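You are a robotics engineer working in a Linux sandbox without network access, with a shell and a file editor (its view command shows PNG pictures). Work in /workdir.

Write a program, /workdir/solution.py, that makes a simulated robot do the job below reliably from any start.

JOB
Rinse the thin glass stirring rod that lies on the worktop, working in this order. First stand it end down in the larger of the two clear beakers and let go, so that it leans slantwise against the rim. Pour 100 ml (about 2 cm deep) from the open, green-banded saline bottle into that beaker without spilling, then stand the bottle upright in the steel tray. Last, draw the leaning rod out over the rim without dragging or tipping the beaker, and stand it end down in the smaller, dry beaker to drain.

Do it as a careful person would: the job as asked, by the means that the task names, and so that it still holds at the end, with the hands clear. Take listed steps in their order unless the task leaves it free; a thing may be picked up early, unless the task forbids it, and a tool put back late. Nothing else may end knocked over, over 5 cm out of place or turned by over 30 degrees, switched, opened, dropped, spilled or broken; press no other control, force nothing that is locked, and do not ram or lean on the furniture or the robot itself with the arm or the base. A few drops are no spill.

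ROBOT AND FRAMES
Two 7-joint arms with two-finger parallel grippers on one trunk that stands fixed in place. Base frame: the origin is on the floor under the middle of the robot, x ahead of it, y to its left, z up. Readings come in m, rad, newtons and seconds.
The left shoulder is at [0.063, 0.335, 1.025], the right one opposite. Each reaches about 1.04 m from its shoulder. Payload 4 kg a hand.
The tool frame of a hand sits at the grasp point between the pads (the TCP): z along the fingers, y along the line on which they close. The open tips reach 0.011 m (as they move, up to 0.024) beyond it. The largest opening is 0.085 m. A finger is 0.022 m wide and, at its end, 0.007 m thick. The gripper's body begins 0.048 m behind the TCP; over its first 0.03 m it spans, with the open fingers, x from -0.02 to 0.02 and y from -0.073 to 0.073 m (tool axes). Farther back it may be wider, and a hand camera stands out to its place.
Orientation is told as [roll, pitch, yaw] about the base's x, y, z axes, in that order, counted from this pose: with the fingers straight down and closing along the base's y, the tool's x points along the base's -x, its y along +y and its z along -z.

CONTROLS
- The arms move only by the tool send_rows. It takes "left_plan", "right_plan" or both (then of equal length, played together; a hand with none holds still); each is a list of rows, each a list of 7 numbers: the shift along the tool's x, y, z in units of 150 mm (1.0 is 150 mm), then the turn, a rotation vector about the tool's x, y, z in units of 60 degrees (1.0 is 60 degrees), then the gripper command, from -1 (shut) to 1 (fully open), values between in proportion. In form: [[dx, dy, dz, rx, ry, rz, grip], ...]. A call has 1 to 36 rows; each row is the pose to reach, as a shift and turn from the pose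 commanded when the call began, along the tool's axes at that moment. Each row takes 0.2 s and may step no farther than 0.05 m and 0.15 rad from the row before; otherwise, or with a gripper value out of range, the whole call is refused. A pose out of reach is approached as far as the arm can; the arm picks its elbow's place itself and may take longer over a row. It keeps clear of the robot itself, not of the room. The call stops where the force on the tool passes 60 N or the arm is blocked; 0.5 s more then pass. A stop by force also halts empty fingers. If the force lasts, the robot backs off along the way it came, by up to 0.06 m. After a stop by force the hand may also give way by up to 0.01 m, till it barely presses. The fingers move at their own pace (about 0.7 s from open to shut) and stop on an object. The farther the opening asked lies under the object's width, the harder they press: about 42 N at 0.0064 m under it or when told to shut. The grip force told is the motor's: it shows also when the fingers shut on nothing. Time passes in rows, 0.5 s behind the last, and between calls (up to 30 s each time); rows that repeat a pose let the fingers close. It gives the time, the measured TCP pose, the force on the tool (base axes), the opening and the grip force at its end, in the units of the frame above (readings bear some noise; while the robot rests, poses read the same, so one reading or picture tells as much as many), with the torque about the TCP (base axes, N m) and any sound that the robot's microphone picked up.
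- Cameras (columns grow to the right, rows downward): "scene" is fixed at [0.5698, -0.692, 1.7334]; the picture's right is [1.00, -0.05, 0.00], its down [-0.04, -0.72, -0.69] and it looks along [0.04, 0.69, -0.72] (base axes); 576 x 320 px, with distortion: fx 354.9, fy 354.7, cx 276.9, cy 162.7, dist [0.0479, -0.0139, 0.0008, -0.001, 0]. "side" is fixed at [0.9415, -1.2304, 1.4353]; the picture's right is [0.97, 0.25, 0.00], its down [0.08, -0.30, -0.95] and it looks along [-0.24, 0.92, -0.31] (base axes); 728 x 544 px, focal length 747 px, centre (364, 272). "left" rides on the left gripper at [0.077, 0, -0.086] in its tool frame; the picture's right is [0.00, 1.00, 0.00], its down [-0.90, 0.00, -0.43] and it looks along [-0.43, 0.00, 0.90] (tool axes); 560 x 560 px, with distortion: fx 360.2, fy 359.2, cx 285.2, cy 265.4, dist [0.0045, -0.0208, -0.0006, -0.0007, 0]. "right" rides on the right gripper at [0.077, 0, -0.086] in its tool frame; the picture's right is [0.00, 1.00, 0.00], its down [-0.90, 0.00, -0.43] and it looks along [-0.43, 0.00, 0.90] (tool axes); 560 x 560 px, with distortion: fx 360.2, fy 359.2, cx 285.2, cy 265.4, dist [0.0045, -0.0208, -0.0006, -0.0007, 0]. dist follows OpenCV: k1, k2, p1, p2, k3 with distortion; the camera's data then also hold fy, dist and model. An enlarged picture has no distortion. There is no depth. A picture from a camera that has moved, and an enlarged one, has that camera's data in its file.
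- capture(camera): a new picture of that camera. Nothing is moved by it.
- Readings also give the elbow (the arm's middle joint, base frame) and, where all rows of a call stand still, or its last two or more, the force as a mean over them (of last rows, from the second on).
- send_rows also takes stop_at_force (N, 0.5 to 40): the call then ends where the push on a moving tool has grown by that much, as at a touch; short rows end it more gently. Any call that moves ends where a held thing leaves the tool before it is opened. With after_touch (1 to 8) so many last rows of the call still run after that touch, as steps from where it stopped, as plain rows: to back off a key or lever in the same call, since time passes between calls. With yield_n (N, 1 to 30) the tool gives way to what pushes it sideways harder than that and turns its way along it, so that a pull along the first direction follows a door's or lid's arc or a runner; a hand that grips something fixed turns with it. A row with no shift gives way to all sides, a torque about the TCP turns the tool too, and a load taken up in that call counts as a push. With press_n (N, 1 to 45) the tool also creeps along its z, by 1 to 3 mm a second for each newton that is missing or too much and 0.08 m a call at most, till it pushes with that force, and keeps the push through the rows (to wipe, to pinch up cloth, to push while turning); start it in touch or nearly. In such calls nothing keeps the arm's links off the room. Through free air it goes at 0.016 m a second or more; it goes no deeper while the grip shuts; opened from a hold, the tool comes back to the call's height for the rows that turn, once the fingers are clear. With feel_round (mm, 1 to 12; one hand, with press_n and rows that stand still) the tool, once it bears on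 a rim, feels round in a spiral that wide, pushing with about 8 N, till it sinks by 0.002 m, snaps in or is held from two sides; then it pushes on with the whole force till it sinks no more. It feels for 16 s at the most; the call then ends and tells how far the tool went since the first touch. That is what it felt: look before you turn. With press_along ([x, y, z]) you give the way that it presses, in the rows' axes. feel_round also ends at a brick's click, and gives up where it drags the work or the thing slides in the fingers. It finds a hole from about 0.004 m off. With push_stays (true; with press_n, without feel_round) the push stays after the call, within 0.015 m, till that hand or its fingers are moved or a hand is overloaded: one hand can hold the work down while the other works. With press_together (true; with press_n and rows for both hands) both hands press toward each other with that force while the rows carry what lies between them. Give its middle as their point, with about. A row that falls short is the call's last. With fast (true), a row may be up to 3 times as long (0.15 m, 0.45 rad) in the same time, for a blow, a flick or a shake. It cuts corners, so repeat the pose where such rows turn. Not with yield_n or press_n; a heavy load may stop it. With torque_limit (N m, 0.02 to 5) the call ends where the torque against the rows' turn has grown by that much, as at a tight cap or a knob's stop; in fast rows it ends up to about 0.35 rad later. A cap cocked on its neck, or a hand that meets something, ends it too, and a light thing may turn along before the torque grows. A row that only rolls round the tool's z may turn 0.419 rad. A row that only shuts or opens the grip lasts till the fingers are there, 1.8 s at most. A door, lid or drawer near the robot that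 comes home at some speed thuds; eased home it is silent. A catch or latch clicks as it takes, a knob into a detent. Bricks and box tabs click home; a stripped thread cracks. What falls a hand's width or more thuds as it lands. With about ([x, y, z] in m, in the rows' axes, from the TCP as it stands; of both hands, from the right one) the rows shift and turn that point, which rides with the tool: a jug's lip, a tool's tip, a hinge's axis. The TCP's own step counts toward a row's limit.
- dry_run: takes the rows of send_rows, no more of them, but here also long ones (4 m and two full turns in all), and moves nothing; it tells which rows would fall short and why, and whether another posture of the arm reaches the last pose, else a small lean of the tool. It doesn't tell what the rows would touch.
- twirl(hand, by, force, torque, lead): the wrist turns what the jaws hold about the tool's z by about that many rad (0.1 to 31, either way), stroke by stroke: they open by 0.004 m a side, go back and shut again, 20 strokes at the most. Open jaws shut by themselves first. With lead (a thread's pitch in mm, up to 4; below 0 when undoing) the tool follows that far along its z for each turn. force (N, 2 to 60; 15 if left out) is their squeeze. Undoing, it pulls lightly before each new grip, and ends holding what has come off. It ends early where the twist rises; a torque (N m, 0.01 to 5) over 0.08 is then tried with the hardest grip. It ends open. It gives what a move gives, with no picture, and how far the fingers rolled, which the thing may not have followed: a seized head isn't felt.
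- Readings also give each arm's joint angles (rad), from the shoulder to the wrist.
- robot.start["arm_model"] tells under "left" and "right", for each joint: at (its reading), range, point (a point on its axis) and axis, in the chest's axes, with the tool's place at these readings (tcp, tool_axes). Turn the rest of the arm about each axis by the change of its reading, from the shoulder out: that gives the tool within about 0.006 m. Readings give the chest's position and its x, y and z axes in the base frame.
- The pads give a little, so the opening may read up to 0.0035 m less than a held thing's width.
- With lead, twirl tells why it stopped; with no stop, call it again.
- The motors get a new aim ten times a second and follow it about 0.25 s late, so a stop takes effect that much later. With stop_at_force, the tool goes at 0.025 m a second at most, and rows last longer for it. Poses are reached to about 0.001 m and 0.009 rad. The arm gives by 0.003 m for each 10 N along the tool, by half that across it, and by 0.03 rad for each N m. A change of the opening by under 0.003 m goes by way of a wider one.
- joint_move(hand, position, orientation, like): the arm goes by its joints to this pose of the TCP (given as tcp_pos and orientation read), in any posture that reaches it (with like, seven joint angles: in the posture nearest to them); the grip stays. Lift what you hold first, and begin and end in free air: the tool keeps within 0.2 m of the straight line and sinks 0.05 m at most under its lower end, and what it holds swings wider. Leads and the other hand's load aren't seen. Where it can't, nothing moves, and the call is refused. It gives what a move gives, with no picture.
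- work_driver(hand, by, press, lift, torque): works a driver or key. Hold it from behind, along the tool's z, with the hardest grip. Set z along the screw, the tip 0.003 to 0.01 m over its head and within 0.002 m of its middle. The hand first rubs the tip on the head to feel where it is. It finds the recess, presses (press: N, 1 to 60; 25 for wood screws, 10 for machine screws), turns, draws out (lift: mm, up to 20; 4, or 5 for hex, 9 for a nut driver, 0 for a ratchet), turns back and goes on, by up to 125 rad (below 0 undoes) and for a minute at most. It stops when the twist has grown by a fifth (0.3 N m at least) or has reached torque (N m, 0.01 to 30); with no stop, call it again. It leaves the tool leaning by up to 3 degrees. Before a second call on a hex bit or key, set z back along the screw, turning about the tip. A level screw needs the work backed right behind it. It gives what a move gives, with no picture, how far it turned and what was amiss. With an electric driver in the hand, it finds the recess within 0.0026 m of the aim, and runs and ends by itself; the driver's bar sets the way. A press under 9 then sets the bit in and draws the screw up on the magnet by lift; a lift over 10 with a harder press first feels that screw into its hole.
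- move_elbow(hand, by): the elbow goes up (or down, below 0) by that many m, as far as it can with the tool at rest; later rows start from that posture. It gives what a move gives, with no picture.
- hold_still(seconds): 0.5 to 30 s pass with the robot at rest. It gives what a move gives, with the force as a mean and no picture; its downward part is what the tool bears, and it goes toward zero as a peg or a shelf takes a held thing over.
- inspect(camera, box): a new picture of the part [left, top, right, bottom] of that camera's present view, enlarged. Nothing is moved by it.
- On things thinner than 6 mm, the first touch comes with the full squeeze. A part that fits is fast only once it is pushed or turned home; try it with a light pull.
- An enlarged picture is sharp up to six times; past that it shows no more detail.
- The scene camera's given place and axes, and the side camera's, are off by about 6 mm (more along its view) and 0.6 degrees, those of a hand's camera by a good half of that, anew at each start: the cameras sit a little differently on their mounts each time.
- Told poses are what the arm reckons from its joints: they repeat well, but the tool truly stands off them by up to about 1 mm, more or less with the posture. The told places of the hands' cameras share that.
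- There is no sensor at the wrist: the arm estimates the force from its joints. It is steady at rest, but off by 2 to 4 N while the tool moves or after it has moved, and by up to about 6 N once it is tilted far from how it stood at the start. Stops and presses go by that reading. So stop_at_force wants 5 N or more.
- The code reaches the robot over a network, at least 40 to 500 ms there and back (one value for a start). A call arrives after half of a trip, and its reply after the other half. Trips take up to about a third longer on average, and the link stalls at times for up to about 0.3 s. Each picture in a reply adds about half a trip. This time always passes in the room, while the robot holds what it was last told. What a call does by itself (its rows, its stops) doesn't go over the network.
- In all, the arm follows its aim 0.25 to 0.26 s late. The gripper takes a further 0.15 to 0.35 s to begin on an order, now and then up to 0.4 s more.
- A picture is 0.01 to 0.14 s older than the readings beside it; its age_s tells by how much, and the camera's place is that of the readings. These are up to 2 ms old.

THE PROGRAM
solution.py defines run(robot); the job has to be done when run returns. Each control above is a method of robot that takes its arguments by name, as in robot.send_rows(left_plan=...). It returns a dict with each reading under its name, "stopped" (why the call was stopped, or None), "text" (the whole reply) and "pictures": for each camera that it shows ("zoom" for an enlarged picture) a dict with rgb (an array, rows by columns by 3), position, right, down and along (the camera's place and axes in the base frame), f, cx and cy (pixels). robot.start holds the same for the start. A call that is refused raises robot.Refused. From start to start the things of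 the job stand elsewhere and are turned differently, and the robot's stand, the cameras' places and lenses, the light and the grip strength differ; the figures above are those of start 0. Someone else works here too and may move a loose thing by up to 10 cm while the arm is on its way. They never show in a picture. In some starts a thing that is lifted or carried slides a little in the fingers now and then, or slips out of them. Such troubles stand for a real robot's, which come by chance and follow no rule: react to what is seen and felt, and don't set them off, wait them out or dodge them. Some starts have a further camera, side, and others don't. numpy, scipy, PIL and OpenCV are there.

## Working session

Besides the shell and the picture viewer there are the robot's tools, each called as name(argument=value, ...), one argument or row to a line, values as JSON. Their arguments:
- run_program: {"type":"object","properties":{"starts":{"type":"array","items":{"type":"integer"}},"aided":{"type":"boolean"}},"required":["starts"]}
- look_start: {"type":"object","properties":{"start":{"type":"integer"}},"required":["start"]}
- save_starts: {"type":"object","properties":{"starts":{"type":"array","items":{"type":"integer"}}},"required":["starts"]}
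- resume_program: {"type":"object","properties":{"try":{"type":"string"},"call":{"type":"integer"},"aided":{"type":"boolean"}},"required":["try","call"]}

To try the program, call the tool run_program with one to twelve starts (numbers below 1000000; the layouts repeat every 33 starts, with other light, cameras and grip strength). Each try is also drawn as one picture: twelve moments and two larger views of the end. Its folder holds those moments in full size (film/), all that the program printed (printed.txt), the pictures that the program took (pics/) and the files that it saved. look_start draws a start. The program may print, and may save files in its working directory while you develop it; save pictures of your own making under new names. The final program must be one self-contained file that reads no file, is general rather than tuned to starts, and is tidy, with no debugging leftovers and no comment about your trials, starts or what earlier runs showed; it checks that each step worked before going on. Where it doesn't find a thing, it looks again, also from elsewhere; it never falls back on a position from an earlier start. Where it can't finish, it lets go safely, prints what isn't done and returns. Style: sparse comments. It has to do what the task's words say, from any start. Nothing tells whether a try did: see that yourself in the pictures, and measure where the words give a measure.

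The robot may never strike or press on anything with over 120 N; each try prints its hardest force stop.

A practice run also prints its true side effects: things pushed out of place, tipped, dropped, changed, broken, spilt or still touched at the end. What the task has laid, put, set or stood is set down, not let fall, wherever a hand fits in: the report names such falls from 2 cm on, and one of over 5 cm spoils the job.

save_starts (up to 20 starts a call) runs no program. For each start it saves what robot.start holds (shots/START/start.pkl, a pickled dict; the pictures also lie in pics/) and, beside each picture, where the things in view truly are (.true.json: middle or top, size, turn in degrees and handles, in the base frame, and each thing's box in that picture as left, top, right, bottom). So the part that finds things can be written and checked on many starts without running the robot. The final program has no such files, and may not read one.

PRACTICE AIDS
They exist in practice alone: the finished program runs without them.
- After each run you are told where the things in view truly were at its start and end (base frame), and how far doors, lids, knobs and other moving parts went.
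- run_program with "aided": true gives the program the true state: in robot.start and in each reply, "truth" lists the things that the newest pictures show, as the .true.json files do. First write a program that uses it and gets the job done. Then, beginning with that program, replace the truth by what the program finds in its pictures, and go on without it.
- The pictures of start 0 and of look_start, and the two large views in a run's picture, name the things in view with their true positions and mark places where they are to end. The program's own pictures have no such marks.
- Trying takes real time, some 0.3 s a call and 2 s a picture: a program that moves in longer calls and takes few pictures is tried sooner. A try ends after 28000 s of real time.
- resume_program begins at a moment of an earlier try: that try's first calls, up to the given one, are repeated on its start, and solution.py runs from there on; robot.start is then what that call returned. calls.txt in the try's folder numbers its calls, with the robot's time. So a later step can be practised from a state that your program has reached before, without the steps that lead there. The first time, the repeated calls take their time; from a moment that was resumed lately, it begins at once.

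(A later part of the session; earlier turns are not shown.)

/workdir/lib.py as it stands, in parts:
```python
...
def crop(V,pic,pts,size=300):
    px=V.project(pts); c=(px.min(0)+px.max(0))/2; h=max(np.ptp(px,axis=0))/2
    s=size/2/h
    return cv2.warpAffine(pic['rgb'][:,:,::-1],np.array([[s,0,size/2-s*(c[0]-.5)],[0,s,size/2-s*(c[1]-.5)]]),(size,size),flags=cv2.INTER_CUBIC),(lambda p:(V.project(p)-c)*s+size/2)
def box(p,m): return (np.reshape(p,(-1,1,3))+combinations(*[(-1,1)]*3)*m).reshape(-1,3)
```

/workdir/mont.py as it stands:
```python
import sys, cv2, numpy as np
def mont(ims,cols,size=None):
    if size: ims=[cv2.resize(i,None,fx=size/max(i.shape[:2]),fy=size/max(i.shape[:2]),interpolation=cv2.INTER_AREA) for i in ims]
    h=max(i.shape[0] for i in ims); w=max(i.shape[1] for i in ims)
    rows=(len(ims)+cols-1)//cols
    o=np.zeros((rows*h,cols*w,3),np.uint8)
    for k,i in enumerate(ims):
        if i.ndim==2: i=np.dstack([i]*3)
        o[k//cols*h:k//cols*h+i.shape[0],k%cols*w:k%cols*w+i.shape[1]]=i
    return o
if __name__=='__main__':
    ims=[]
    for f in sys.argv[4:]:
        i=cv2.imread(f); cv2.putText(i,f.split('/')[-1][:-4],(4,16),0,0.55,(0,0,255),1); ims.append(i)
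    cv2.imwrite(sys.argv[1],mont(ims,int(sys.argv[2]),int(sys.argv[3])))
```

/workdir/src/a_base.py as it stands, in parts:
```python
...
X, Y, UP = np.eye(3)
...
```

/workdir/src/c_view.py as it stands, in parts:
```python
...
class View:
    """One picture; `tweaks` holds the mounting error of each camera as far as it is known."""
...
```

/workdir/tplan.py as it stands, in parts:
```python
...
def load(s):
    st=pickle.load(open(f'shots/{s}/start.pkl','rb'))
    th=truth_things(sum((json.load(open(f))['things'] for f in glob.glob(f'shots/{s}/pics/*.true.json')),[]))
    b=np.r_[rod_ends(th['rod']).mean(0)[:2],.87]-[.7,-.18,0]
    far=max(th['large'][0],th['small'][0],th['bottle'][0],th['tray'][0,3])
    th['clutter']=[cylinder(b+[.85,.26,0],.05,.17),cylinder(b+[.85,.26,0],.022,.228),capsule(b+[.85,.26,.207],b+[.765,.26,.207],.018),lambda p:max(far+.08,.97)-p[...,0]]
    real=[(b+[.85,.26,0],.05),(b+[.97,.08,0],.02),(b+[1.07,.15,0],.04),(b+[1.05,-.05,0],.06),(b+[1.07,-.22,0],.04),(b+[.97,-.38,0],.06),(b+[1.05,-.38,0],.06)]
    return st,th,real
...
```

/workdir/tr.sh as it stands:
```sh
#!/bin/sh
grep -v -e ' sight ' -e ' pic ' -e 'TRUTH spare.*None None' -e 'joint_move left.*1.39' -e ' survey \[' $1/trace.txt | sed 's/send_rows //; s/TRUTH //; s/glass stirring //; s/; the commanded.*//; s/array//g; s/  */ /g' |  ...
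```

```bash
cd /workdir && grep -E "liquid_scores|fit_held_bottle|In the beaker" runs/013_start9106/trace.txt -h | sed 's/  */ /g' | cut -c1-130; echo; grep -E "MOVED|fit_held_bottle|park_bottle \[" runs/013_start5062/trace.txt | sed 's/  */ /g' | cut -c1-150; echo;  ./tr.sh runs/013_start4051 200 | grep -E "MOVED|fit_rod|fit_held_rod|fetch_rod|_rod.take_up|_rod \[|carry " | cut -c1-170; grep " pic .* pour$" runs/013_start9106/trace.txt | cut -d' ' -f3-5 | xargs;  grep " pic .* pour$" runs/012_start93/trace.txt | cut -d' ' -f3-5 | xargs
```

```text
 fit_held_bottle mid [ 0. -0.001 -0.001] diff [-0.002 -0. 0.001 -0. 0.013 -0. ] 0.3s
 fit_held_bottle mid [ 0. -0.001 -0.001] diff [-0.001 0. 0. -0. 0.004 -0. ] 0.3s
 fit_held_bottle mid [-0.001 -0.001 0.001] diff [ 0.008 0. -0.001 0. -0.083 0.001] 0.2s
 liquid_scores scene 0.65 at 0.0116 w 0.0054 0.0s
PRINT In the beaker: 54 ml
 fit_held_bottle mid [-0.001 -0.001 0.002] diff [ 0. -0.001 0. 0. -0. -0. ] 0.2s
 liquid_scores scene 0.60 at 0.0176 w 0.0056 0.0s
PRINT In the beaker: 82 ml
 fit_held_bottle mid [-0.001 -0.001 0.002] diff [-0. 0. -0. 0. -0. -0.] 0.3s
 liquid_scores scene 0.54 at 0.0238 w 0.0060 0.0s
PRINT In the beaker: 111 ml
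 fit_held_bottle mid [-0. -0.001 -0.001] diff [-0.004 0. 0.001 -0. 0.022 -0. ] 0.3s

 record MOVED tray [ 0.819 -0.164 0.868] w 0.74 0.0s
 fit_held_bottle mid [-0. -0.001 0.002] diff [ 0.002 0.001 -0.001 -0. 0. 0. ] 0.3s
 fit_held_bottle mid [-0. -0.001 0.003] diff [ 0.001 -0. -0. -0. 0. 0. ] 0.3s
 fit_held_bottle mid [ 0.001 -0.001 0.001] diff [-0.002 0. 0.002 -0. -0.004 0. ] 0.3s
 fit_held_bottle mid [-0. -0.001 0.002] diff [ 0.001 -0. -0.001 -0. -0.009 0. ] 0.2s
 record MOVED tray [ 0.831 -0.157 0.868] w 0.25 0.0s
 fit_held_bottle mid [-0.001 -0.001 0. ] diff [-0.002 0. -0.001 0. 0. -0. ] 0.3s
 fit_held_bottle mid [-0.001 -0.001 -0. ] diff [-0. -0. 0. 0. 0. -0.] 0.3s
111 t229 send_rows right park_bottle [0.8312, -0.1583, 0.965] w 0.0587 F [0.2, -1.2, -0.7] 
112 t234 send_rows right park_bottle [0.8317, -0.1586, 0.9451] w 0.0587 F [0.7, -0.5, 1.2] stopped in row 19 (right hand): the force on the tool chang
118 t242 send_rows right park_bottle [0.7648, -0.1833, 1.1777] w 0.0848 F [-1.5, 0.7, -1.1] 

 record MOVED tray [ 0.76 -0.21 0.871] w 0.25 0.0s
 fit_rod [0.615 0.327 0.528 0.341 0.628 0.529 0.676] mid [ 0.647 -0.129 0.874] dir [0.003 1. 0. ] 0.9s
 fetch_rod right 4.6 z [ 0. 0. -1.] 1.7s
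 fit_rod [0.482 0.287 0.541] mid [ 0.648 -0.134 0.879] dir [ 0.014 0.998 -0.066] 0.4s
 fit_rod [0.375 0.474 0.265] mid [ 0.649 -0.129 0.872] dir [-0.002 1. 0.002] 0.4s
27 t87 right lean_rod [0.6487, -0.2023, 0.9014] w 0.024 F [0.3, 1.7, 0.1] 
28 t90 right lean_rod [0.6486, -0.2019, 0.8937] w 0.024 F [0.8, 1.1, 1.5] stopped in row 8 (right hand): the force on the tool changed by as much as was asked
29 t90 right lean_rod [0.6485, -0.2022, 0.8945] w 0.024 F [1.3, 1.2, 0.4] 
30 t92 right lean_rod.take_up [0.6486, -0.2022, 0.8946] w 0.0061 F [1.3, 0.8, 0.6] 
31 t93 right lean_rod.take_up [0.6484, -0.2021, 0.9455] w 0.0061 F [0.5, 0.1, -0.5] 
 carry 2.4 270 z [ 0.868 -0.43 -0.25 ] 1.1s
 fit_held_rod [-0.173 -0. 0.021 0.027 -0. 0.02 ] -> (([-0.173, -0. , 0.02 , 0.027, -0. , 0.02 ]), ([-0.073, -0. , 0.02 ])) 0.3s
43 t107 right lean_rod [0.7229, -0.0108, 1.0338] w 0.0061 F [-0.7, -2.0, 3.2] 
 fit_rod [0.575 0.632 0.114] mid [0.74 0.018 0.961] dir [ 0.013 -0.527 0.849] 0.5s
49 t114 right lean_rod [0.6673, 0.0165, 1.181] w 0.0347 F [0.3, -2.2, 2.8] 
 fit_rod [0.636 0.429 0.128] mid [0.74 0.018 0.959] dir [ 0.008 -0.528 0.849] 0.5s
 fit_rod [0.396 0.424 0.128] mid [0.74 0.018 0.959] dir [ 0.002 -0.525 0.851] 0.5s
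 fit_rod [0.283 0.645 0.117] mid [0.74 0.017 0.959] dir [ 0.011 -0.531 0.847] 0.5s
 carry 4.3 (-60, 0) z [ 0.774 0.309 -0.553] 0.2s
 fit_rod [0.271 0.211 0.126] mid [0.74 0.018 0.959] dir [ 0.013 -0.523 0.852] 0.5s
 fit_rod [0.09 0.277 0.082] mid [0.74 0.016 0.961] dir [ 0.026 -0.54 0.841] 0.4s
 fit_rod [0.005 0.273 0.033] mid [0.738 0.015 0.961] dir [ 0.054 -0.539 0.84 ] 0.3s
 fit_rod [0.036 0.277 0.028] mid [0.739 0.016 0.96 ] dir [ 0.03 -0.54 0.841] 0.5s
 record MOVED tray [ 0.766 -0.199 0.871] w 0.21 0.0s
 fit_rod [0.232 0.253 0.036] mid [0.74 0.015 0.961] dir [ 0.036 -0.547 0.836] 0.5s
 carry 2.5 None z [ 0.893 -0.325 -0.31 ] 0.8s
 fit_rod [0. 0.537 0.011] mid [0.74 0.016 0.961] dir [ 0.021 -0.544 0.839] 0.5s
 fit_rod [0. 0.514 0.016] mid [0.74 0.017 0.96 ] dir [ 0.021 -0.544 0.839] 0.4s
 fetch_rod right 1.6 z [ 0.337 0.828 -0.448] 0.8s
 fit_rod [-0.012 0.574 0.007] mid [0.74 0.018 0.96 ] dir [ 0.021 -0.545 0.838] 0.4s
 fit_rod [0.149 0.567 0.006] mid [0.74 0.018 0.961] dir [ 0.04 -0.556 0.83 ] 0.3s
135 t274 right drain_rod [0.7403, -0.0288, 1.0244] w 0.0355 F [-0.7, -0.1, 1.4] 
136 t276 right drain_rod.take_up [0.7403, -0.0288, 1.0246] w 0.0061 F [-0.2, 0.3, 1.1] 
137 t279 right drain_rod.take_up [0.7471, -0.0675, 1.1628] w 0.0061 F [0.7, -1.2, 0.4] 
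 carry 1.3 260 z [ 0.427 0.774 -0.468] 0.5s
 fit_held_rod [-0.099 0. 0.149 0.016 0. -0.015] -> (([-0.107, 0. , 0.143, 0.017, 0. , -0.014]), ([-0.045, 0. , 0.065])) 0.3s
149 t291 right drain_rod [0.7877, 0.1322, 1.0332] w 0.0061 F [0.0, -0.2, 1.3] 
 fit_rod [0.096 0.627 0.077] mid [0.795 0.173 0.959] dir [-0.09 -0.544 0.834] 0.5s
155 t298 right drain_rod [0.7601, 0.0819, 1.1816] w 0.0347 F [-0.7, -1.9, 1.3] 
42 right 360 43 left 1044 44 scene 876 46 right 360 47 left 2613 48 scene 2061 49 right 360 50 left 1044 51 scene 876 53 right 360 54 left 2613 55 scene 2061 56 right 360 57 left 1044 58 scene 876 60 right 360 61 left 2613 62 scene 2061
42 right 360 43 left 946 44 scene 796 46 right 360 47 left 2422 48 scene 1890 49 right 360 50 left 946 51 scene 796 53 right 360 54 left 2425 55 scene 1890 56 right 360 57 left 946 58 scene 796 60 right 360 61 left 2422 62 scene 1890
```

```bash
cd /workdir && cat > t12.py <<'E'
from lib import *
ims=[]
for d in ('013_start9106','012_start93'):
    log=pickle.load(open(f'runs/{d}/log.pkl','rb'))
    for k in (48,55,62,54,-1):
        e=log[k]; V=View(e[1],e[2],log[-1][6]); f=e[5]['large']
        im,pr=crop(V,e[2],box(f+.045*UP,[.035,.035,.045]),360); cv2.putText(im,f'{d[-4:]} {k} {e[1]}',(4,16),0,.5,(255,0,0),1); ims.append(im)
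cv2.imwrite('v/a.png',mont(ims,5,360))
E
python t12.py
```

```text
(no output)
```

View /workdir/v/a.png

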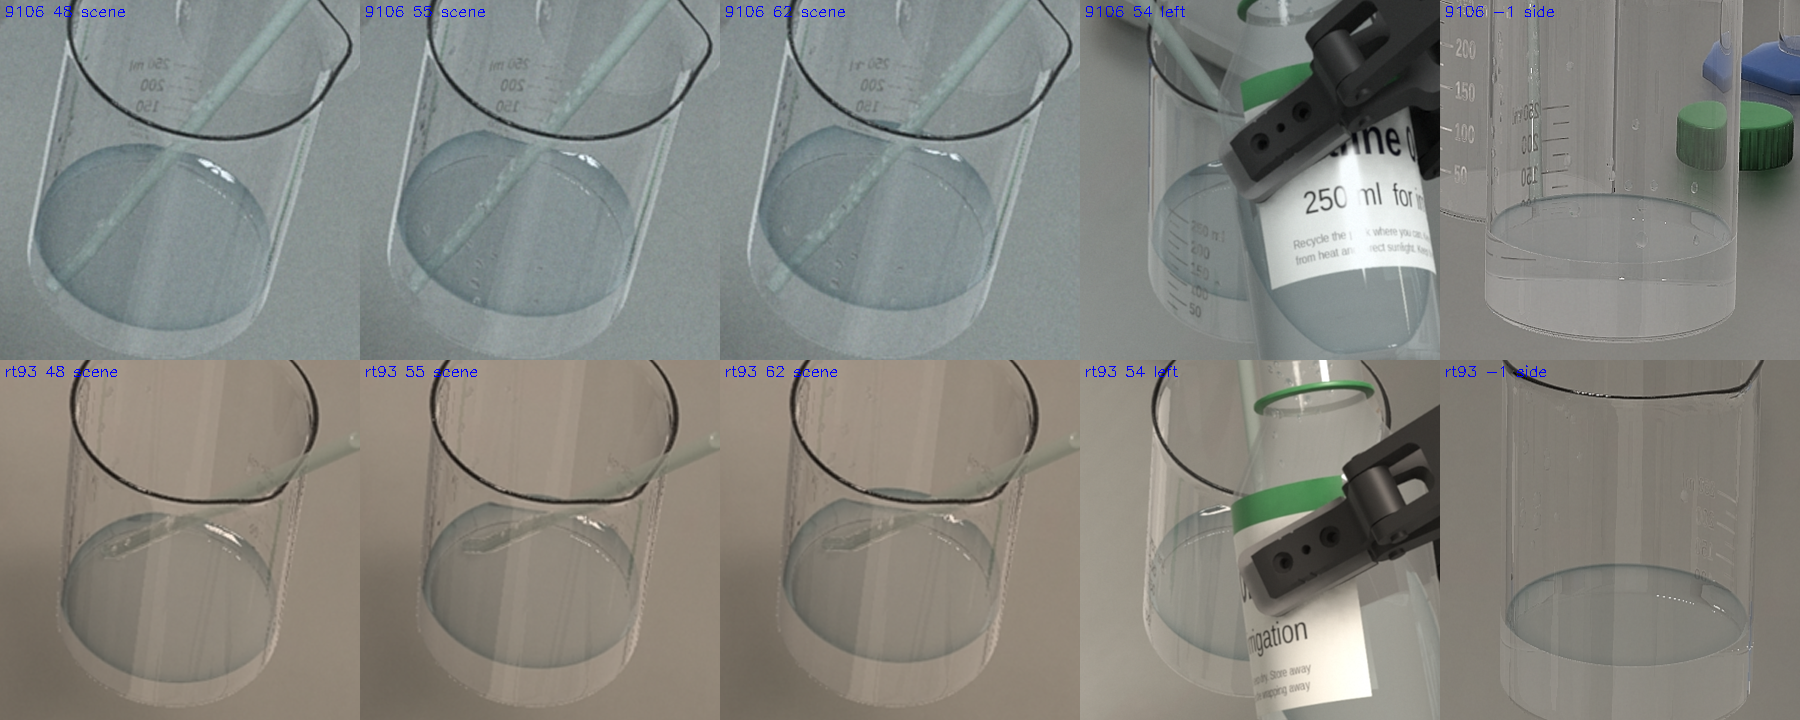

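```bash
cd /workdir && ls && cat build.sh && wc -l src/* && cat src/a_base.py src/b_arm.py
```

```text
build.sh
dbg.py
ev.py
kin.py
lay.py
lev.py
lib.py
m1.py
mont.py
pics
runs
shots
show.py
solution.py
src
start0
sub.py
t.py
t1.py
t1.txt
t10.py
t11.py
t12.py
t2.py
t2.txt
t3.py
t4.py
t5.py
t6.py
t7.py
t8.py
t9.py
tplan.py
tr.sh
v
vol.py
#!/bin/sh
cd /workdir; cat src/[a-f]_*.py > solution.py; [ "$1" = dbg ] && cat src/x_dbg.py >> solution.py; python -c "import solution" && wc -l solution.py
  186 src/a_base.py
  153 src/b_arm.py
   43 src/c_view.py
  129 src/c_wfind.py
  151 src/c_xfit.py
  293 src/d_plan.py
  180 src/e_bench.py
  323 src/f_job.py
   63 src/x_aided.py
   66 src/x_dbg.py
   29 src/x_survey.py
 1616 total
"""Rinse a glass rod: lean it in the large beaker, pour saline, park the bottle, drain the rod."""
from collections import namedtuple
from contextlib import closing, suppress
from functools import cache
from itertools import product

import cv2
import numpy as np
from scipy import ndimage
from scipy.optimize import least_squares
from scipy.spatial.transform import Rotation

Beaker = namedtuple("Beaker", "radius height")
BEAKERS = {"large": Beaker(0.0405, 0.1140), "small": Beaker(0.0345, 0.0940)}
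BEAKER_WALL, BEAKER_FLOOR, BORE_RADIUS = 0.0025, 0.003, 0.0385
ROD_LENGTH, ROD_RADIUS = 0.200, 0.003
BOTTLE_HEIGHT, BOTTLE_RADIUS, NECK_RADIUS = 0.143, 0.030, 0.016
BOTTLE_PROFILE = [0, 0.098, 0.127, BOTTLE_HEIGHT], [BOTTLE_RADIUS] * 2 + [NECK_RADIUS] * 2
COLLAR_HEIGHT, COLLAR_RADIUS = 0.127, 0.0174
TRAY_HALF, TRAY_HEIGHT, TRAY_FLOOR = np.array([0.105, 0.065]), 0.018, 0.003
BOTTLE_ML, DOSE_ML = 250.0, 100.0
TITLES = {"large": "large beaker", "small": "small beaker", "bottle": "bottle", "tray": "tray", "rod": "rod"}

FULL_OPENING, TIP_REACH = 0.085, 0.024
ROD_GRIP_INSET, BOTTLE_GRIP_HEIGHT = 0.028, 0.072
TRAVEL_HEIGHT = 0.31
X, Y, UP = np.eye(3)


class Trouble(Exception):
    """A step did not work out."""


class Unseen(Trouble):
    """No picture showed what was looked for."""


# ---------------------------------------------------------------- geometry

def norm(v):
    return np.linalg.norm(v, axis=-1)


def unit(v):
    return v / norm(v)[..., None]


def heading(degrees):
    a = np.radians(degrees)
    return np.stack([np.cos(a), np.sin(a), np.zeros_like(a)], -1)


def turn(vector):
    vector = np.asarray(vector, float)
    return Rotation.from_rotvec(vector.reshape(-1, 3)).as_matrix().reshape(vector.shape + (3,))


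def turn_vector(matrix):
    return Rotation.from_matrix(matrix.reshape(-1, 3, 3)).as_rotvec().reshape(matrix.shape[:-1])


def angle_between(a, b):
    return np.degrees(np.arccos(np.clip(unit(a) @ unit(b), -1, 1)))


def frame(axes, origin):
    pose = np.eye(4)
    pose[:3, :3], pose[:3, 3] = axes, origin
    return pose


def axes_from(z, x_hint):
    y = unit(np.cross(z, x_hint))
    return np.column_stack([np.cross(y, z), y, z])


def aim(azimuth, dip, roll=0):
    """Tool axes with the fingers toward the azimuth, dipped, and the camera on top."""
    dip, ahead = np.radians(dip), heading(azimuth)
    axes = axes_from(np.cos(dip) * ahead - np.sin(dip) * UP, np.sin(dip) * ahead + np.cos(dip) * UP)
    return axes @ turn(np.radians(roll) * UP)


def shifted(pose, by):
    return frame(pose[:3, :3], pose[:3, 3] + by)


def backed(pose, distance):
    return shifted(pose, -distance * pose[:3, 2])


def raised_to(pose, z):
    return shifted(pose, max(z - pose[2, 3], 0) * UP)


def apply(pose, points):
    return points @ np.swapaxes(pose[..., :3, :3], -1, -2) + pose[..., None, :3, 3]


def difference(a, b):
    """Shift and turn from pose a to pose b, along the axes of a."""
    relative = np.linalg.inv(a) @ b
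    return relative[..., :3, 3], turn_vector(relative[..., :3, :3])


def densify(paths, step, angle):
    """Subdivide key poses [..., keys, 4, 4] into short straight steps."""
    paths = np.asarray(paths)
    out = [paths[..., 0, :, :]]
    for k in range(paths.shape[-3] - 1):
        a = paths[..., k, :, :]
        shift, spin = difference(a, paths[..., k + 1, :, :])
        count = int(max(norm(shift).max() / step, norm(spin).max() / angle)) + 1
        for t in np.arange(1, count + 1) / count:
            part = np.zeros_like(a)
            part[..., :3, :3], part[..., :3, 3], part[..., 3, 3] = turn(spin * t), shift * t, 1
            out.append(a @ part)
    return np.stack(out, -3)


# ---------------------------------------------------------------- shapes

def hand_balls(opening):
    """The gripper and wrist as balls (x, y, z, radius) in the tool frame."""
    half, tip = opening / 2, TIP_REACH - 0.013 * (opening / FULL_OPENING) ** 2
    balls = [(0, 0, -0.075, 0.027), (-0.033, 0, -0.09, 0.026), (-0.033, 0, -0.11, 0.026),
             (0.083, 0, -0.097, 0.025), (0, 0, -0.31, 0.06)]
    balls += [(0, 0, -z, 0.047) for z in (0.125, 0.16, 0.2, 0.24, 0.275)]
    for s in (-1, 1):
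        balls += [(x, s * (half + r - 0.001), tip - z, r)
                  for x in (-0.006, 0.006) for z, r in ((0.005, 0.005), (0.018, 0.007))]
        balls += [(0, s * (half + 0.011), tip - 0.05, 0.021),
                  (0, s * (0.028 + 0.55 * half), -0.06, 0.024),
                  (0, s * 0.045, -0.085, 0.025), (0.06, s * 0.025, -0.14, 0.028)]
    return np.array(balls)


def rod_balls(rod):
    """A rod's pose has its origin at the foot and z toward the top."""
    along = np.linspace(0, ROD_LENGTH, 11)
    return np.c_[apply(rod, np.outer(along, UP)), np.full(len(along), ROD_RADIUS)]


def bottle_balls(bottle):
    """A bottle's pose has its origin under the base and z toward the mouth."""
    balls = np.array([(0, 0, z, 0.032) for z in (0.03, 0.05, 0.07, 0.09)] + [(0, 0, 0.13, 0.021)]
                     + [(*(0.022 * heading(a))[:2], 0.008, 0.012) for a in range(0, 360, 45)])
    return np.c_[apply(bottle, balls[:, :3]), balls[:, 3]]


def box_distance(*excess):
    excess = np.stack(np.broadcast_arrays(*excess), -1)
    return norm(np.maximum(excess, 0)) + np.minimum(excess.max(-1), 0)


def cylinder(foot, radius, height):
    """Obstacles are functions that give the signed distance of points."""
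    return lambda p: box_distance(norm(p[..., :2] - foot[:2]) - radius,
                                  np.abs(p[..., 2] - foot[2] - height / 2) - height / 2)


def slab(pose, half, height):
    def distance(p):
        local = (p - pose[:3, 3]) @ pose[:3, :3]
        return box_distance(np.abs(local[..., 0]) - half[0], np.abs(local[..., 1]) - half[1],
                            local[..., 2] - height)
    return distance


def capsule(a, b, radius):
    def distance(p):
        t = np.clip((p - a) @ (b - a) / ((b - a) @ (b - a)), 0, 1)
        return norm(p - a - t[..., None] * (b - a)) - radius
    return distance


def clearance(poses, balls, obstacles):
    """Smallest gap along each path [..., steps, 4, 4] of balls that ride on the tool."""
    centres = apply(poses.astype(np.float32), balls[:, :3].astype(np.float32))
    return np.min([(o(centres) - balls[:, 3]).min((-1, -2)) for o in obstacles], 0)


def gap_cost(gap, least=0.004, ample=0.035):
    return np.where(gap < least, np.inf, 4 * np.clip((ample - gap) / (ample - least), 0, 1) ** 2)


# ---------------------------------------------------------------- arms

class Arm:
    """Kinematics and motion of one arm; `readings` is shared by both arms."""

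    def __init__(self, robot, name, readings):
        self.robot, self.name, self.readings = robot, name, readings
        self.side = 1 if name == "left" else -1
        self.opening = FULL_OPENING
        model = readings["arm_model"][name]
        chest = frame(np.transpose(readings["chest axes"]), readings["chest position"])
        self.zero, self.limits = np.array(model["at"]), np.transpose(model["range"])
        self.points = apply(chest, np.array(model["point"]))
        self.axes = unit(np.array(model["axis"]) @ chest[:3, :3].T)
        self.tool = chest @ frame(np.transpose(model["tool_axes"]), model["tcp"])
        self.shoulder = self.points[1]
        self.span = norm(self.points[3] - self.points[1]) + norm(self.points[5] - self.points[3])
        self.hand_length = norm(self.tool[:3, 3] - self.points[5])

    @property
    def pose(self):
        axes = Rotation.from_euler("xyz", self.readings[self.name + "_orientation"]).as_matrix()
        return frame(axes * [-1, 1, -1], self.readings[self.name + "_tcp_pos"])

    @property
    def joints(self):
        return np.array(self.readings[self.name + "_joint angles"])

    @property
    def width(self):
        return self.readings[self.name + "_grip_width"]

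    def forward(self, q):
        """Tool poses, joint places and joint axes for a batch of postures."""
        moved = np.tile(np.eye(4), (len(q), 1, 1))
        turns = turn((q - self.zero)[..., None] * self.axes)
        points, axes = np.empty((2, len(q), 7, 3))
        for i in range(7):
            points[:, i] = moved[:, :3, :3] @ self.points[i] + moved[:, :3, 3]
            axes[:, i] = moved[:, :3, :3] @ self.axes[i]
            moved[:, :3, :3] = moved[:, :3, :3] @ turns[:, i]
            moved[:, :3, 3] = points[:, i] - moved[:, :3, :3] @ self.points[i]
        return moved @ self.tool, points, axes

    def solve(self, q, goals, rounds, free=np.ones(7)):
        for _ in range(rounds):
            tool, points, axes = self.forward(q)
            error = np.c_[goals[:, :3, 3] - tool[:, :3, 3],
                          turn_vector(goals[:, :3, :3] @ tool[:, :3, :3].transpose(0, 2, 1))]
            columns = np.concatenate([np.cross(axes, tool[:, None, :3, 3] - points), axes], -1)
            columns = columns * free[:, None]
            normal = columns.transpose(0, 2, 1) @ columns + 1e-4 * np.eye(6)
            step = (columns @ np.linalg.solve(normal, error[..., None]))[..., 0]
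            q = q + step / np.maximum(1, np.abs(step).max(1, keepdims=True) / 0.5)
        return q

    def postures(self, goals):
        """Elbow-up postures [goals, 6, 7]: three swivels, each with the wrist either way round."""
        count = len(goals)
        goals = np.repeat(goals, 3, 0)
        wrist = self.wrist(goals)
        q = np.tile([[0, 0.6, swivel, 1.4, 0, 0, 0] for swivel in (0, -0.5, 0.5)], (count, 1))
        for _ in range(15):
            _, points, axes = self.forward(q)
            columns = np.cross(axes, points[:, 5:6] - points)[:, [0, 1, 3]]
            normal = columns.transpose(0, 2, 1) @ columns + 1e-3 * np.eye(3)
            step = columns @ np.linalg.solve(normal, (wrist - points[:, 5])[..., None])
            q[:, [0, 1, 3]] += np.clip(step[..., 0], -0.3, 0.3)
        tool, _, axes = self.forward(q)
        local = np.stack([np.cross(axes[:, 5], axes[:, 4]), axes[:, 5], axes[:, 4]], 1)
        rest = local @ goals[:, :3, :3] @ (local @ tool[:, :3, :3]).transpose(0, 2, 1)
        q[:, 4] = np.arctan2(rest[:, 1, 2], rest[:, 0, 2])
        q[:, 5] = np.arccos(np.clip(rest[:, 2, 2], -1, 1))
        q[:, 6] = np.arctan2(rest[:, 2, 1], -rest[:, 2, 0])
        flipped = q * [1, 1, 1, 1, 1, -1, 1] - np.sign(q) * [0, 0, 0, 0, np.pi, 0, np.pi]
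        return np.stack([q, flipped], 1).reshape(count, 6, 7)

    def wrist(self, poses):
        return poses[..., :3, 3] - self.hand_length * poses[..., :3, 2]

    def reach_cost(self, paths):
        reach = norm(self.wrist(paths) - self.shoulder)
        return gap_cost(np.minimum(self.span - reach, reach - 0.25).min(-1), 0.008, 0.05)

    def rehearse(self, q, paths, obstacles):
        """Follow the paths from the postures; gives a cost for each, and the end postures."""
        poses = densify(paths, 0.03, 0.1)
        margin, gap = np.full((2, len(q)), np.inf)
        miss, jump = np.zeros((2, len(q)))
        for k in range(poses.shape[1]):
            before, q = q, self.solve(q, poses[:, k], 2)
            tool, points, _ = self.forward(q)
            forearm = np.linspace(points[:, 3], points[:, 5], 6)
            gap = np.min([gap] + [o(forearm).min(0) - 0.055 for o in obstacles], 0)
            margin = np.minimum(margin, np.minimum(q - self.limits[0], self.limits[1] - q).min(1))
            miss = np.maximum(miss, np.abs(tool - poses[:, k]).max((1, 2)))
            jump = np.maximum(jump, np.abs(q - before).max(1))
        cost = gap_cost(margin, 0.03, 0.6) + gap_cost(gap, 0.01, 0.06) + 3 * np.maximum(jump - 0.25, 0)
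        return np.where(miss < 0.005, cost, np.inf), q

    def as_obstacles(self):
        tool, points, _ = (a[0] for a in self.forward(self.joints[None]))
        return [capsule(points[1], points[3], 0.07), capsule(points[3], points[5], 0.07),
                capsule(points[5], backed(tool, 0.05)[:3, 3], 0.1)]

    def call(self, control, **arguments):
        try:
            reply = getattr(self.robot, control)(**arguments)
        except self.robot.Refused as refusal:
            raise Trouble(f"{control} was refused: {refusal}") from refusal
        self.readings.update(reply)
        return reply

    def send(self, shifts, spins, **options):
        grip = np.full(len(shifts), 2 * self.opening / FULL_OPENING - 1)
        rows = np.c_[shifts / 0.15, spins / np.radians(60), grip].tolist()
        return self.call("send_rows", **{self.name + "_plan": rows}, **options)["stopped"]

    def move(self, *keys, step=0.03, angle=0.1):
        poses = densify([self.pose, *keys], step, angle)[1:]
        for part in np.array_split(poses, -(-len(poses) // 36)):
            stopped = self.send(*difference(self.pose, part))
            if stopped:
                raise Trouble(f"the {self.name} arm stopped: {stopped}")
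            shift, spin = difference(self.pose, part[-1])
            if norm(shift) > 0.01 or norm(spin) > 0.04:
                raise Trouble(f"the {self.name} arm fell short of its aim")

    def lower_to_touch(self, depth, force=6.0):
        poses = densify([self.pose, shifted(self.pose, -depth * UP)], max(0.0015, depth / 35), 1)
        return bool(self.send(*difference(self.pose, poses[1:]), stop_at_force=force))

    def grip(self, opening):
        self.opening = opening
        self.send(*np.zeros((2, 3, 3)))

    def wait(self, seconds):
        self.call("hold_still", seconds=seconds)

    def swing(self, pose, posture=None):
        """Go by the joints; only for poses high above the worktop."""
        if posture is None:
            options = self.postures(pose[None])[0, :2]
            outside = ((options < self.limits[0] + 0.1) | (options > self.limits[1] - 0.1)).any(1)
            posture = options[np.argmin(norm(options - self.joints) + 100 * outside)]
        if np.abs(posture - self.joints).max() > 0.02:
            orientation = Rotation.from_matrix(pose[:3, :3] * [-1, 1, -1]).as_euler("xyz")
            stopped = self.call("joint_move", hand=self.name, position=pose[:3, 3].tolist(),
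                                orientation=orientation.tolist(), like=posture.tolist())["stopped"]
            if stopped:
                raise Trouble(f"the {self.name} arm stopped: {stopped}")
```

```bash
cd /workdir && cat src/c_view.py src/c_wfind.py
```

```text
# ---------------------------------------------------------------- pictures

class View:
    """One picture; `tweaks` holds the mounting error of each camera as far as it is known."""

    def __init__(self, camera, picture, tweaks):
        self.camera, self.tweaks = camera, tweaks
        self.told = frame(np.transpose([picture[k] for k in ("right", "down", "along")]), picture["position"])
        self.focal = np.array([picture["f"], picture.get("fy", picture["f"])])
        self.centre = np.array([picture["cx"], picture["cy"]])
        self.distortion = picture.get("dist", np.zeros(5))
        self.size = np.array(picture["rgb"].shape[1::-1])
        rgb = picture["rgb"].astype(np.float32) + 1
        grey = rgb.mean(-1)
        gain = np.median((grey[..., None] / rgb)[(grey > 50) & (grey < 235) | (grey == grey.max())], 0)
        red, green, blue = np.minimum(rgb * gain, 256 * gain.min()).transpose(2, 0, 1)
        self.channels = {"dark": -np.log(grey + 20), "green": green - (red + blue) / 2, "blue": blue - red}

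    @property
    def pose(self):
        tweak = self.tweaks[self.camera]
        return self.told @ frame(turn(tweak[3:]), tweak[:3])

    def project(self, points, pose=None):
        pose = self.pose if pose is None else pose
        local = (points - pose[:3, 3]) @ pose[:3, :3]
        depth = np.maximum(local[..., 2], norm(local[..., :2]) / 1.5)
        x, y = local[..., 0] / depth, local[..., 1] / depth
        k1, k2, p1, p2, k3 = self.distortion
        r = x * x + y * y
        stretch = 1 + r * (k1 + r * (k2 + r * k3)) + 2 * (p1 * y + p2 * x)
        return np.stack([x * stretch + p2 * r, y * stretch + p1 * r], -1) * self.focal + self.centre

    def pixel_size(self, points):
        return np.maximum((points - self.told[:3, 3]) @ self.told[:3, 2], 0.02) / self.focal[0]

    def sample(self, channel, points, blur):
        """The channel at the points, smoothed over `blur` metres; NaN outside the picture."""
        sigma = np.clip(blur / np.median(self.pixel_size(points.reshape(-1, 3)[::7])), 0.3, 6)
        image = cv2.GaussianBlur(self.channels[channel], (0, 0), sigma)
        places = np.moveaxis(self.project(points)[..., ::-1] - 0.5, -1, 0)
        return ndimage.map_coordinates(image, places, order=1, cval=np.nan)


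# ---------------------------------------------------------------- level outlines

Outline = namedtuple("Outline", "points normals yaws height channel blur relief")
Sighting = namedtuple("Sighting", "view score place yaw")


def ring(radius):
    angles = np.arange(0, 360, 7.5)
    return radius * heading(angles), angles, [0]


def rectangle(half):
    normals, along = np.repeat([0, 90, 180, 270], 9), np.tile(np.linspace(-0.85, 0.85, 9), 4)
    return (heading(normals) + along[:, None] * heading(normals + 90)) * [*half, 0], normals, range(0, 180, 3)


def stroke(length):
    return np.outer(np.linspace(-0.49, 0.49, 33) * length, X), np.full(33, 90), range(0, 180, 2)


def ridge(middle, one_side, other_side):
    """How far the middle stands above both sides (or below both); a plain edge gives zero."""
    return middle - np.clip(middle, np.minimum(one_side, other_side), np.maximum(one_side, other_side))


def thin_line(width, contrast):
    return lambda at, facing: ridge(at(0), at(-width), at(width)) / contrast


def low_wall(at, facing):
    """A straight dark band: outside the rim where the wall faces the camera, else inside."""
    step = 0.0085 if facing else -0.0085
    return (ridge(at(step), at(0), at(3 * step)) - np.abs(at(0, 0.005) - at(0, -0.005))) / 0.06


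OUTLINES = {
    **{name: Outline(*ring(beaker.radius), beaker.height, "dark", 0.001, thin_line(0.004, 0.06))
       for name, beaker in BEAKERS.items()},
    "bottle": Outline(*ring(COLLAR_RADIUS), COLLAR_HEIGHT, "green", 0.0015, thin_line(0.006, 8.0)),
    "tray": Outline(*rectangle(TRAY_HALF), TRAY_HEIGHT, "dark", 0.0015, low_wall),
    "rod": Outline(*stroke(ROD_LENGTH), ROD_RADIUS, "green", 0.00225, thin_line(0.009, 2.5))}


def level_grid(centre, counts, cell):
    x, y = np.meshgrid(*(np.arange(-n, n + 1) * cell for n in counts), indexing="ij")
    return centre + np.stack([x, y, 0 * x], -1)


def outline_scores(view, outline, foot, reach, cell, yaws):
    """Places round the foot, the outline's best fit (up to 1) at each, and the yaw that gave it."""
    nx, ny = np.ceil(np.ones(2) * reach / cell).astype(int)
    pad = int((norm(outline.points).max() + 0.015) / cell)
    grid = level_grid(foot + outline.height * UP, (nx + pad, ny + pad), cell)
    flat, eye = view.sample(outline.channel, grid, outline.blur), view.pose[:3, 3] - foot

    @cache
    def response(normal):
        def at(outward, along=0.0):
            dx, dy, _ = (outward * heading(normal) + along * heading(normal + 90)) / cell
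            return cv2.warpAffine(flat, np.array([[1, 0, -dy], [0, 1, -dx]]), flat.shape[::-1])

        relief = outline.relief(at, eye @ heading(normal) > 0.15 * eye[2])
        return np.nan_to_num(np.tanh(relief)) / len(outline.points)

    best, best_yaw = np.full((2, 2 * nx + 1, 2 * ny + 1), -1, np.float32)
    for yaw in yaws:
        cells = np.rint(outline.points @ turn(np.radians(yaw) * UP).T / cell).astype(int) + pad
        score = np.zeros_like(best)
        for (i, j, _), normal in zip(cells, np.rint((outline.normals + yaw) / 15) % 24 * 15):
            score += response(normal)[i:i + 2 * nx + 1, j:j + 2 * ny + 1]
        best_yaw[score > best] = yaw
        np.maximum(best, score, out=best)
    return level_grid(foot, (nx, ny), cell), best, best_yaw


def peak(scores):
    return np.unravel_index(np.argmax(scores), scores.shape)


def sight(views, outline, foot, reach, slack):
    """Search all views together, then place the outline finely in each view by itself."""
    cell, window = 0.002, 2 * round(slack / 0.002) + 1
    results = [outline_scores(view, outline, foot, reach, cell, outline.yaws) for view in views]
    agreed = sum(ndimage.maximum_filter(scores, window).clip(0) ** 2 for _, scores, _ in results)
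    spot = results[0][0][peak(ndimage.uniform_filter(agreed, window))]
    near = norm(results[0][0] - spot) < 1.5 * slack
    yaw = max((scores[near].max(), yaws[near][scores[near].argmax()]) for _, scores, yaws in results)[1]
    fine_yaws = yaw + np.arange(-3, 3.1, 0.5) if len(outline.yaws) > 1 else [0]
    sightings = []
    for view in views:
        places, scores, yaws = outline_scores(view, outline, spot, 1.5 * slack + cell, 0.0007, fine_yaws)
        top = peak(scores)
        weights = (scores - 0.9 * scores[top]).clip(1e-9) * (norm(places - places[top]) < 4 * outline.blur)
        place = np.tensordot(weights, places, 2) / weights.sum(dtype=float)
        sightings.append(Sighting(view, float(scores[top]), place, float(yaws[top])))
    return sightings


def worktop_height(views, middle, reach):
    """The height at which the views agree best."""
    def agreement(z):
        flats = [view.sample("dark", level_grid([*middle, z], (reach / 0.005).astype(int), 0.005), 0.003)
                 for view in views]
        details = np.nan_to_num([np.tanh(10 * (flat - cv2.GaussianBlur(flat, (0, 0), 3))) for flat in flats])
        return (details.sum(0) ** 2).sum() / (details ** 2).sum()
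    return max(np.arange(0.7, 1.0, 0.006), key=agreement)


def calibrate(sightings, tweaks):
    """Fit the cameras' mounting errors so that the sightings agree; gives the things' feet."""
    names = list(sightings)
    marks = [(k, OUTLINES[name].height, s.view, s.view.project(s.place + OUTLINES[name].height * UP))
             for k, name in enumerate(names) for s in sightings[name]]
    spread = np.outer([2 if camera == "scene" else 1 for camera in tweaks], [0.003] * 3 + [0.005] * 3)

    def unpack(x):
        tweaks.update(zip(tweaks, x[:spread.size].reshape(-1, 6) * spread))
        return np.c_[x[spread.size:-1].reshape(-1, 2), np.full(len(names), x[-1])]

    def residuals(x):
        feet = unpack(x)
        misses = np.array([(view.project(feet[k] + height * UP) - pixel) * view.pixel_size(feet[k]) / 0.0006
                           for k, height, view, pixel in marks])
        return np.r_[x[:spread.size], (misses / np.sqrt(1 + norm(misses) ** 1.5 / 6)[:, None]).ravel()]

    feet = np.array([np.median([s.place for s in sightings[name]], 0) for name in names])
    start = np.r_[np.zeros(spread.size), feet[:, :2].ravel(), feet[0, 2]]
    return dict(zip(names, unpack(least_squares(residuals, start, x_scale="jac", max_nfev=40).x)))
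```

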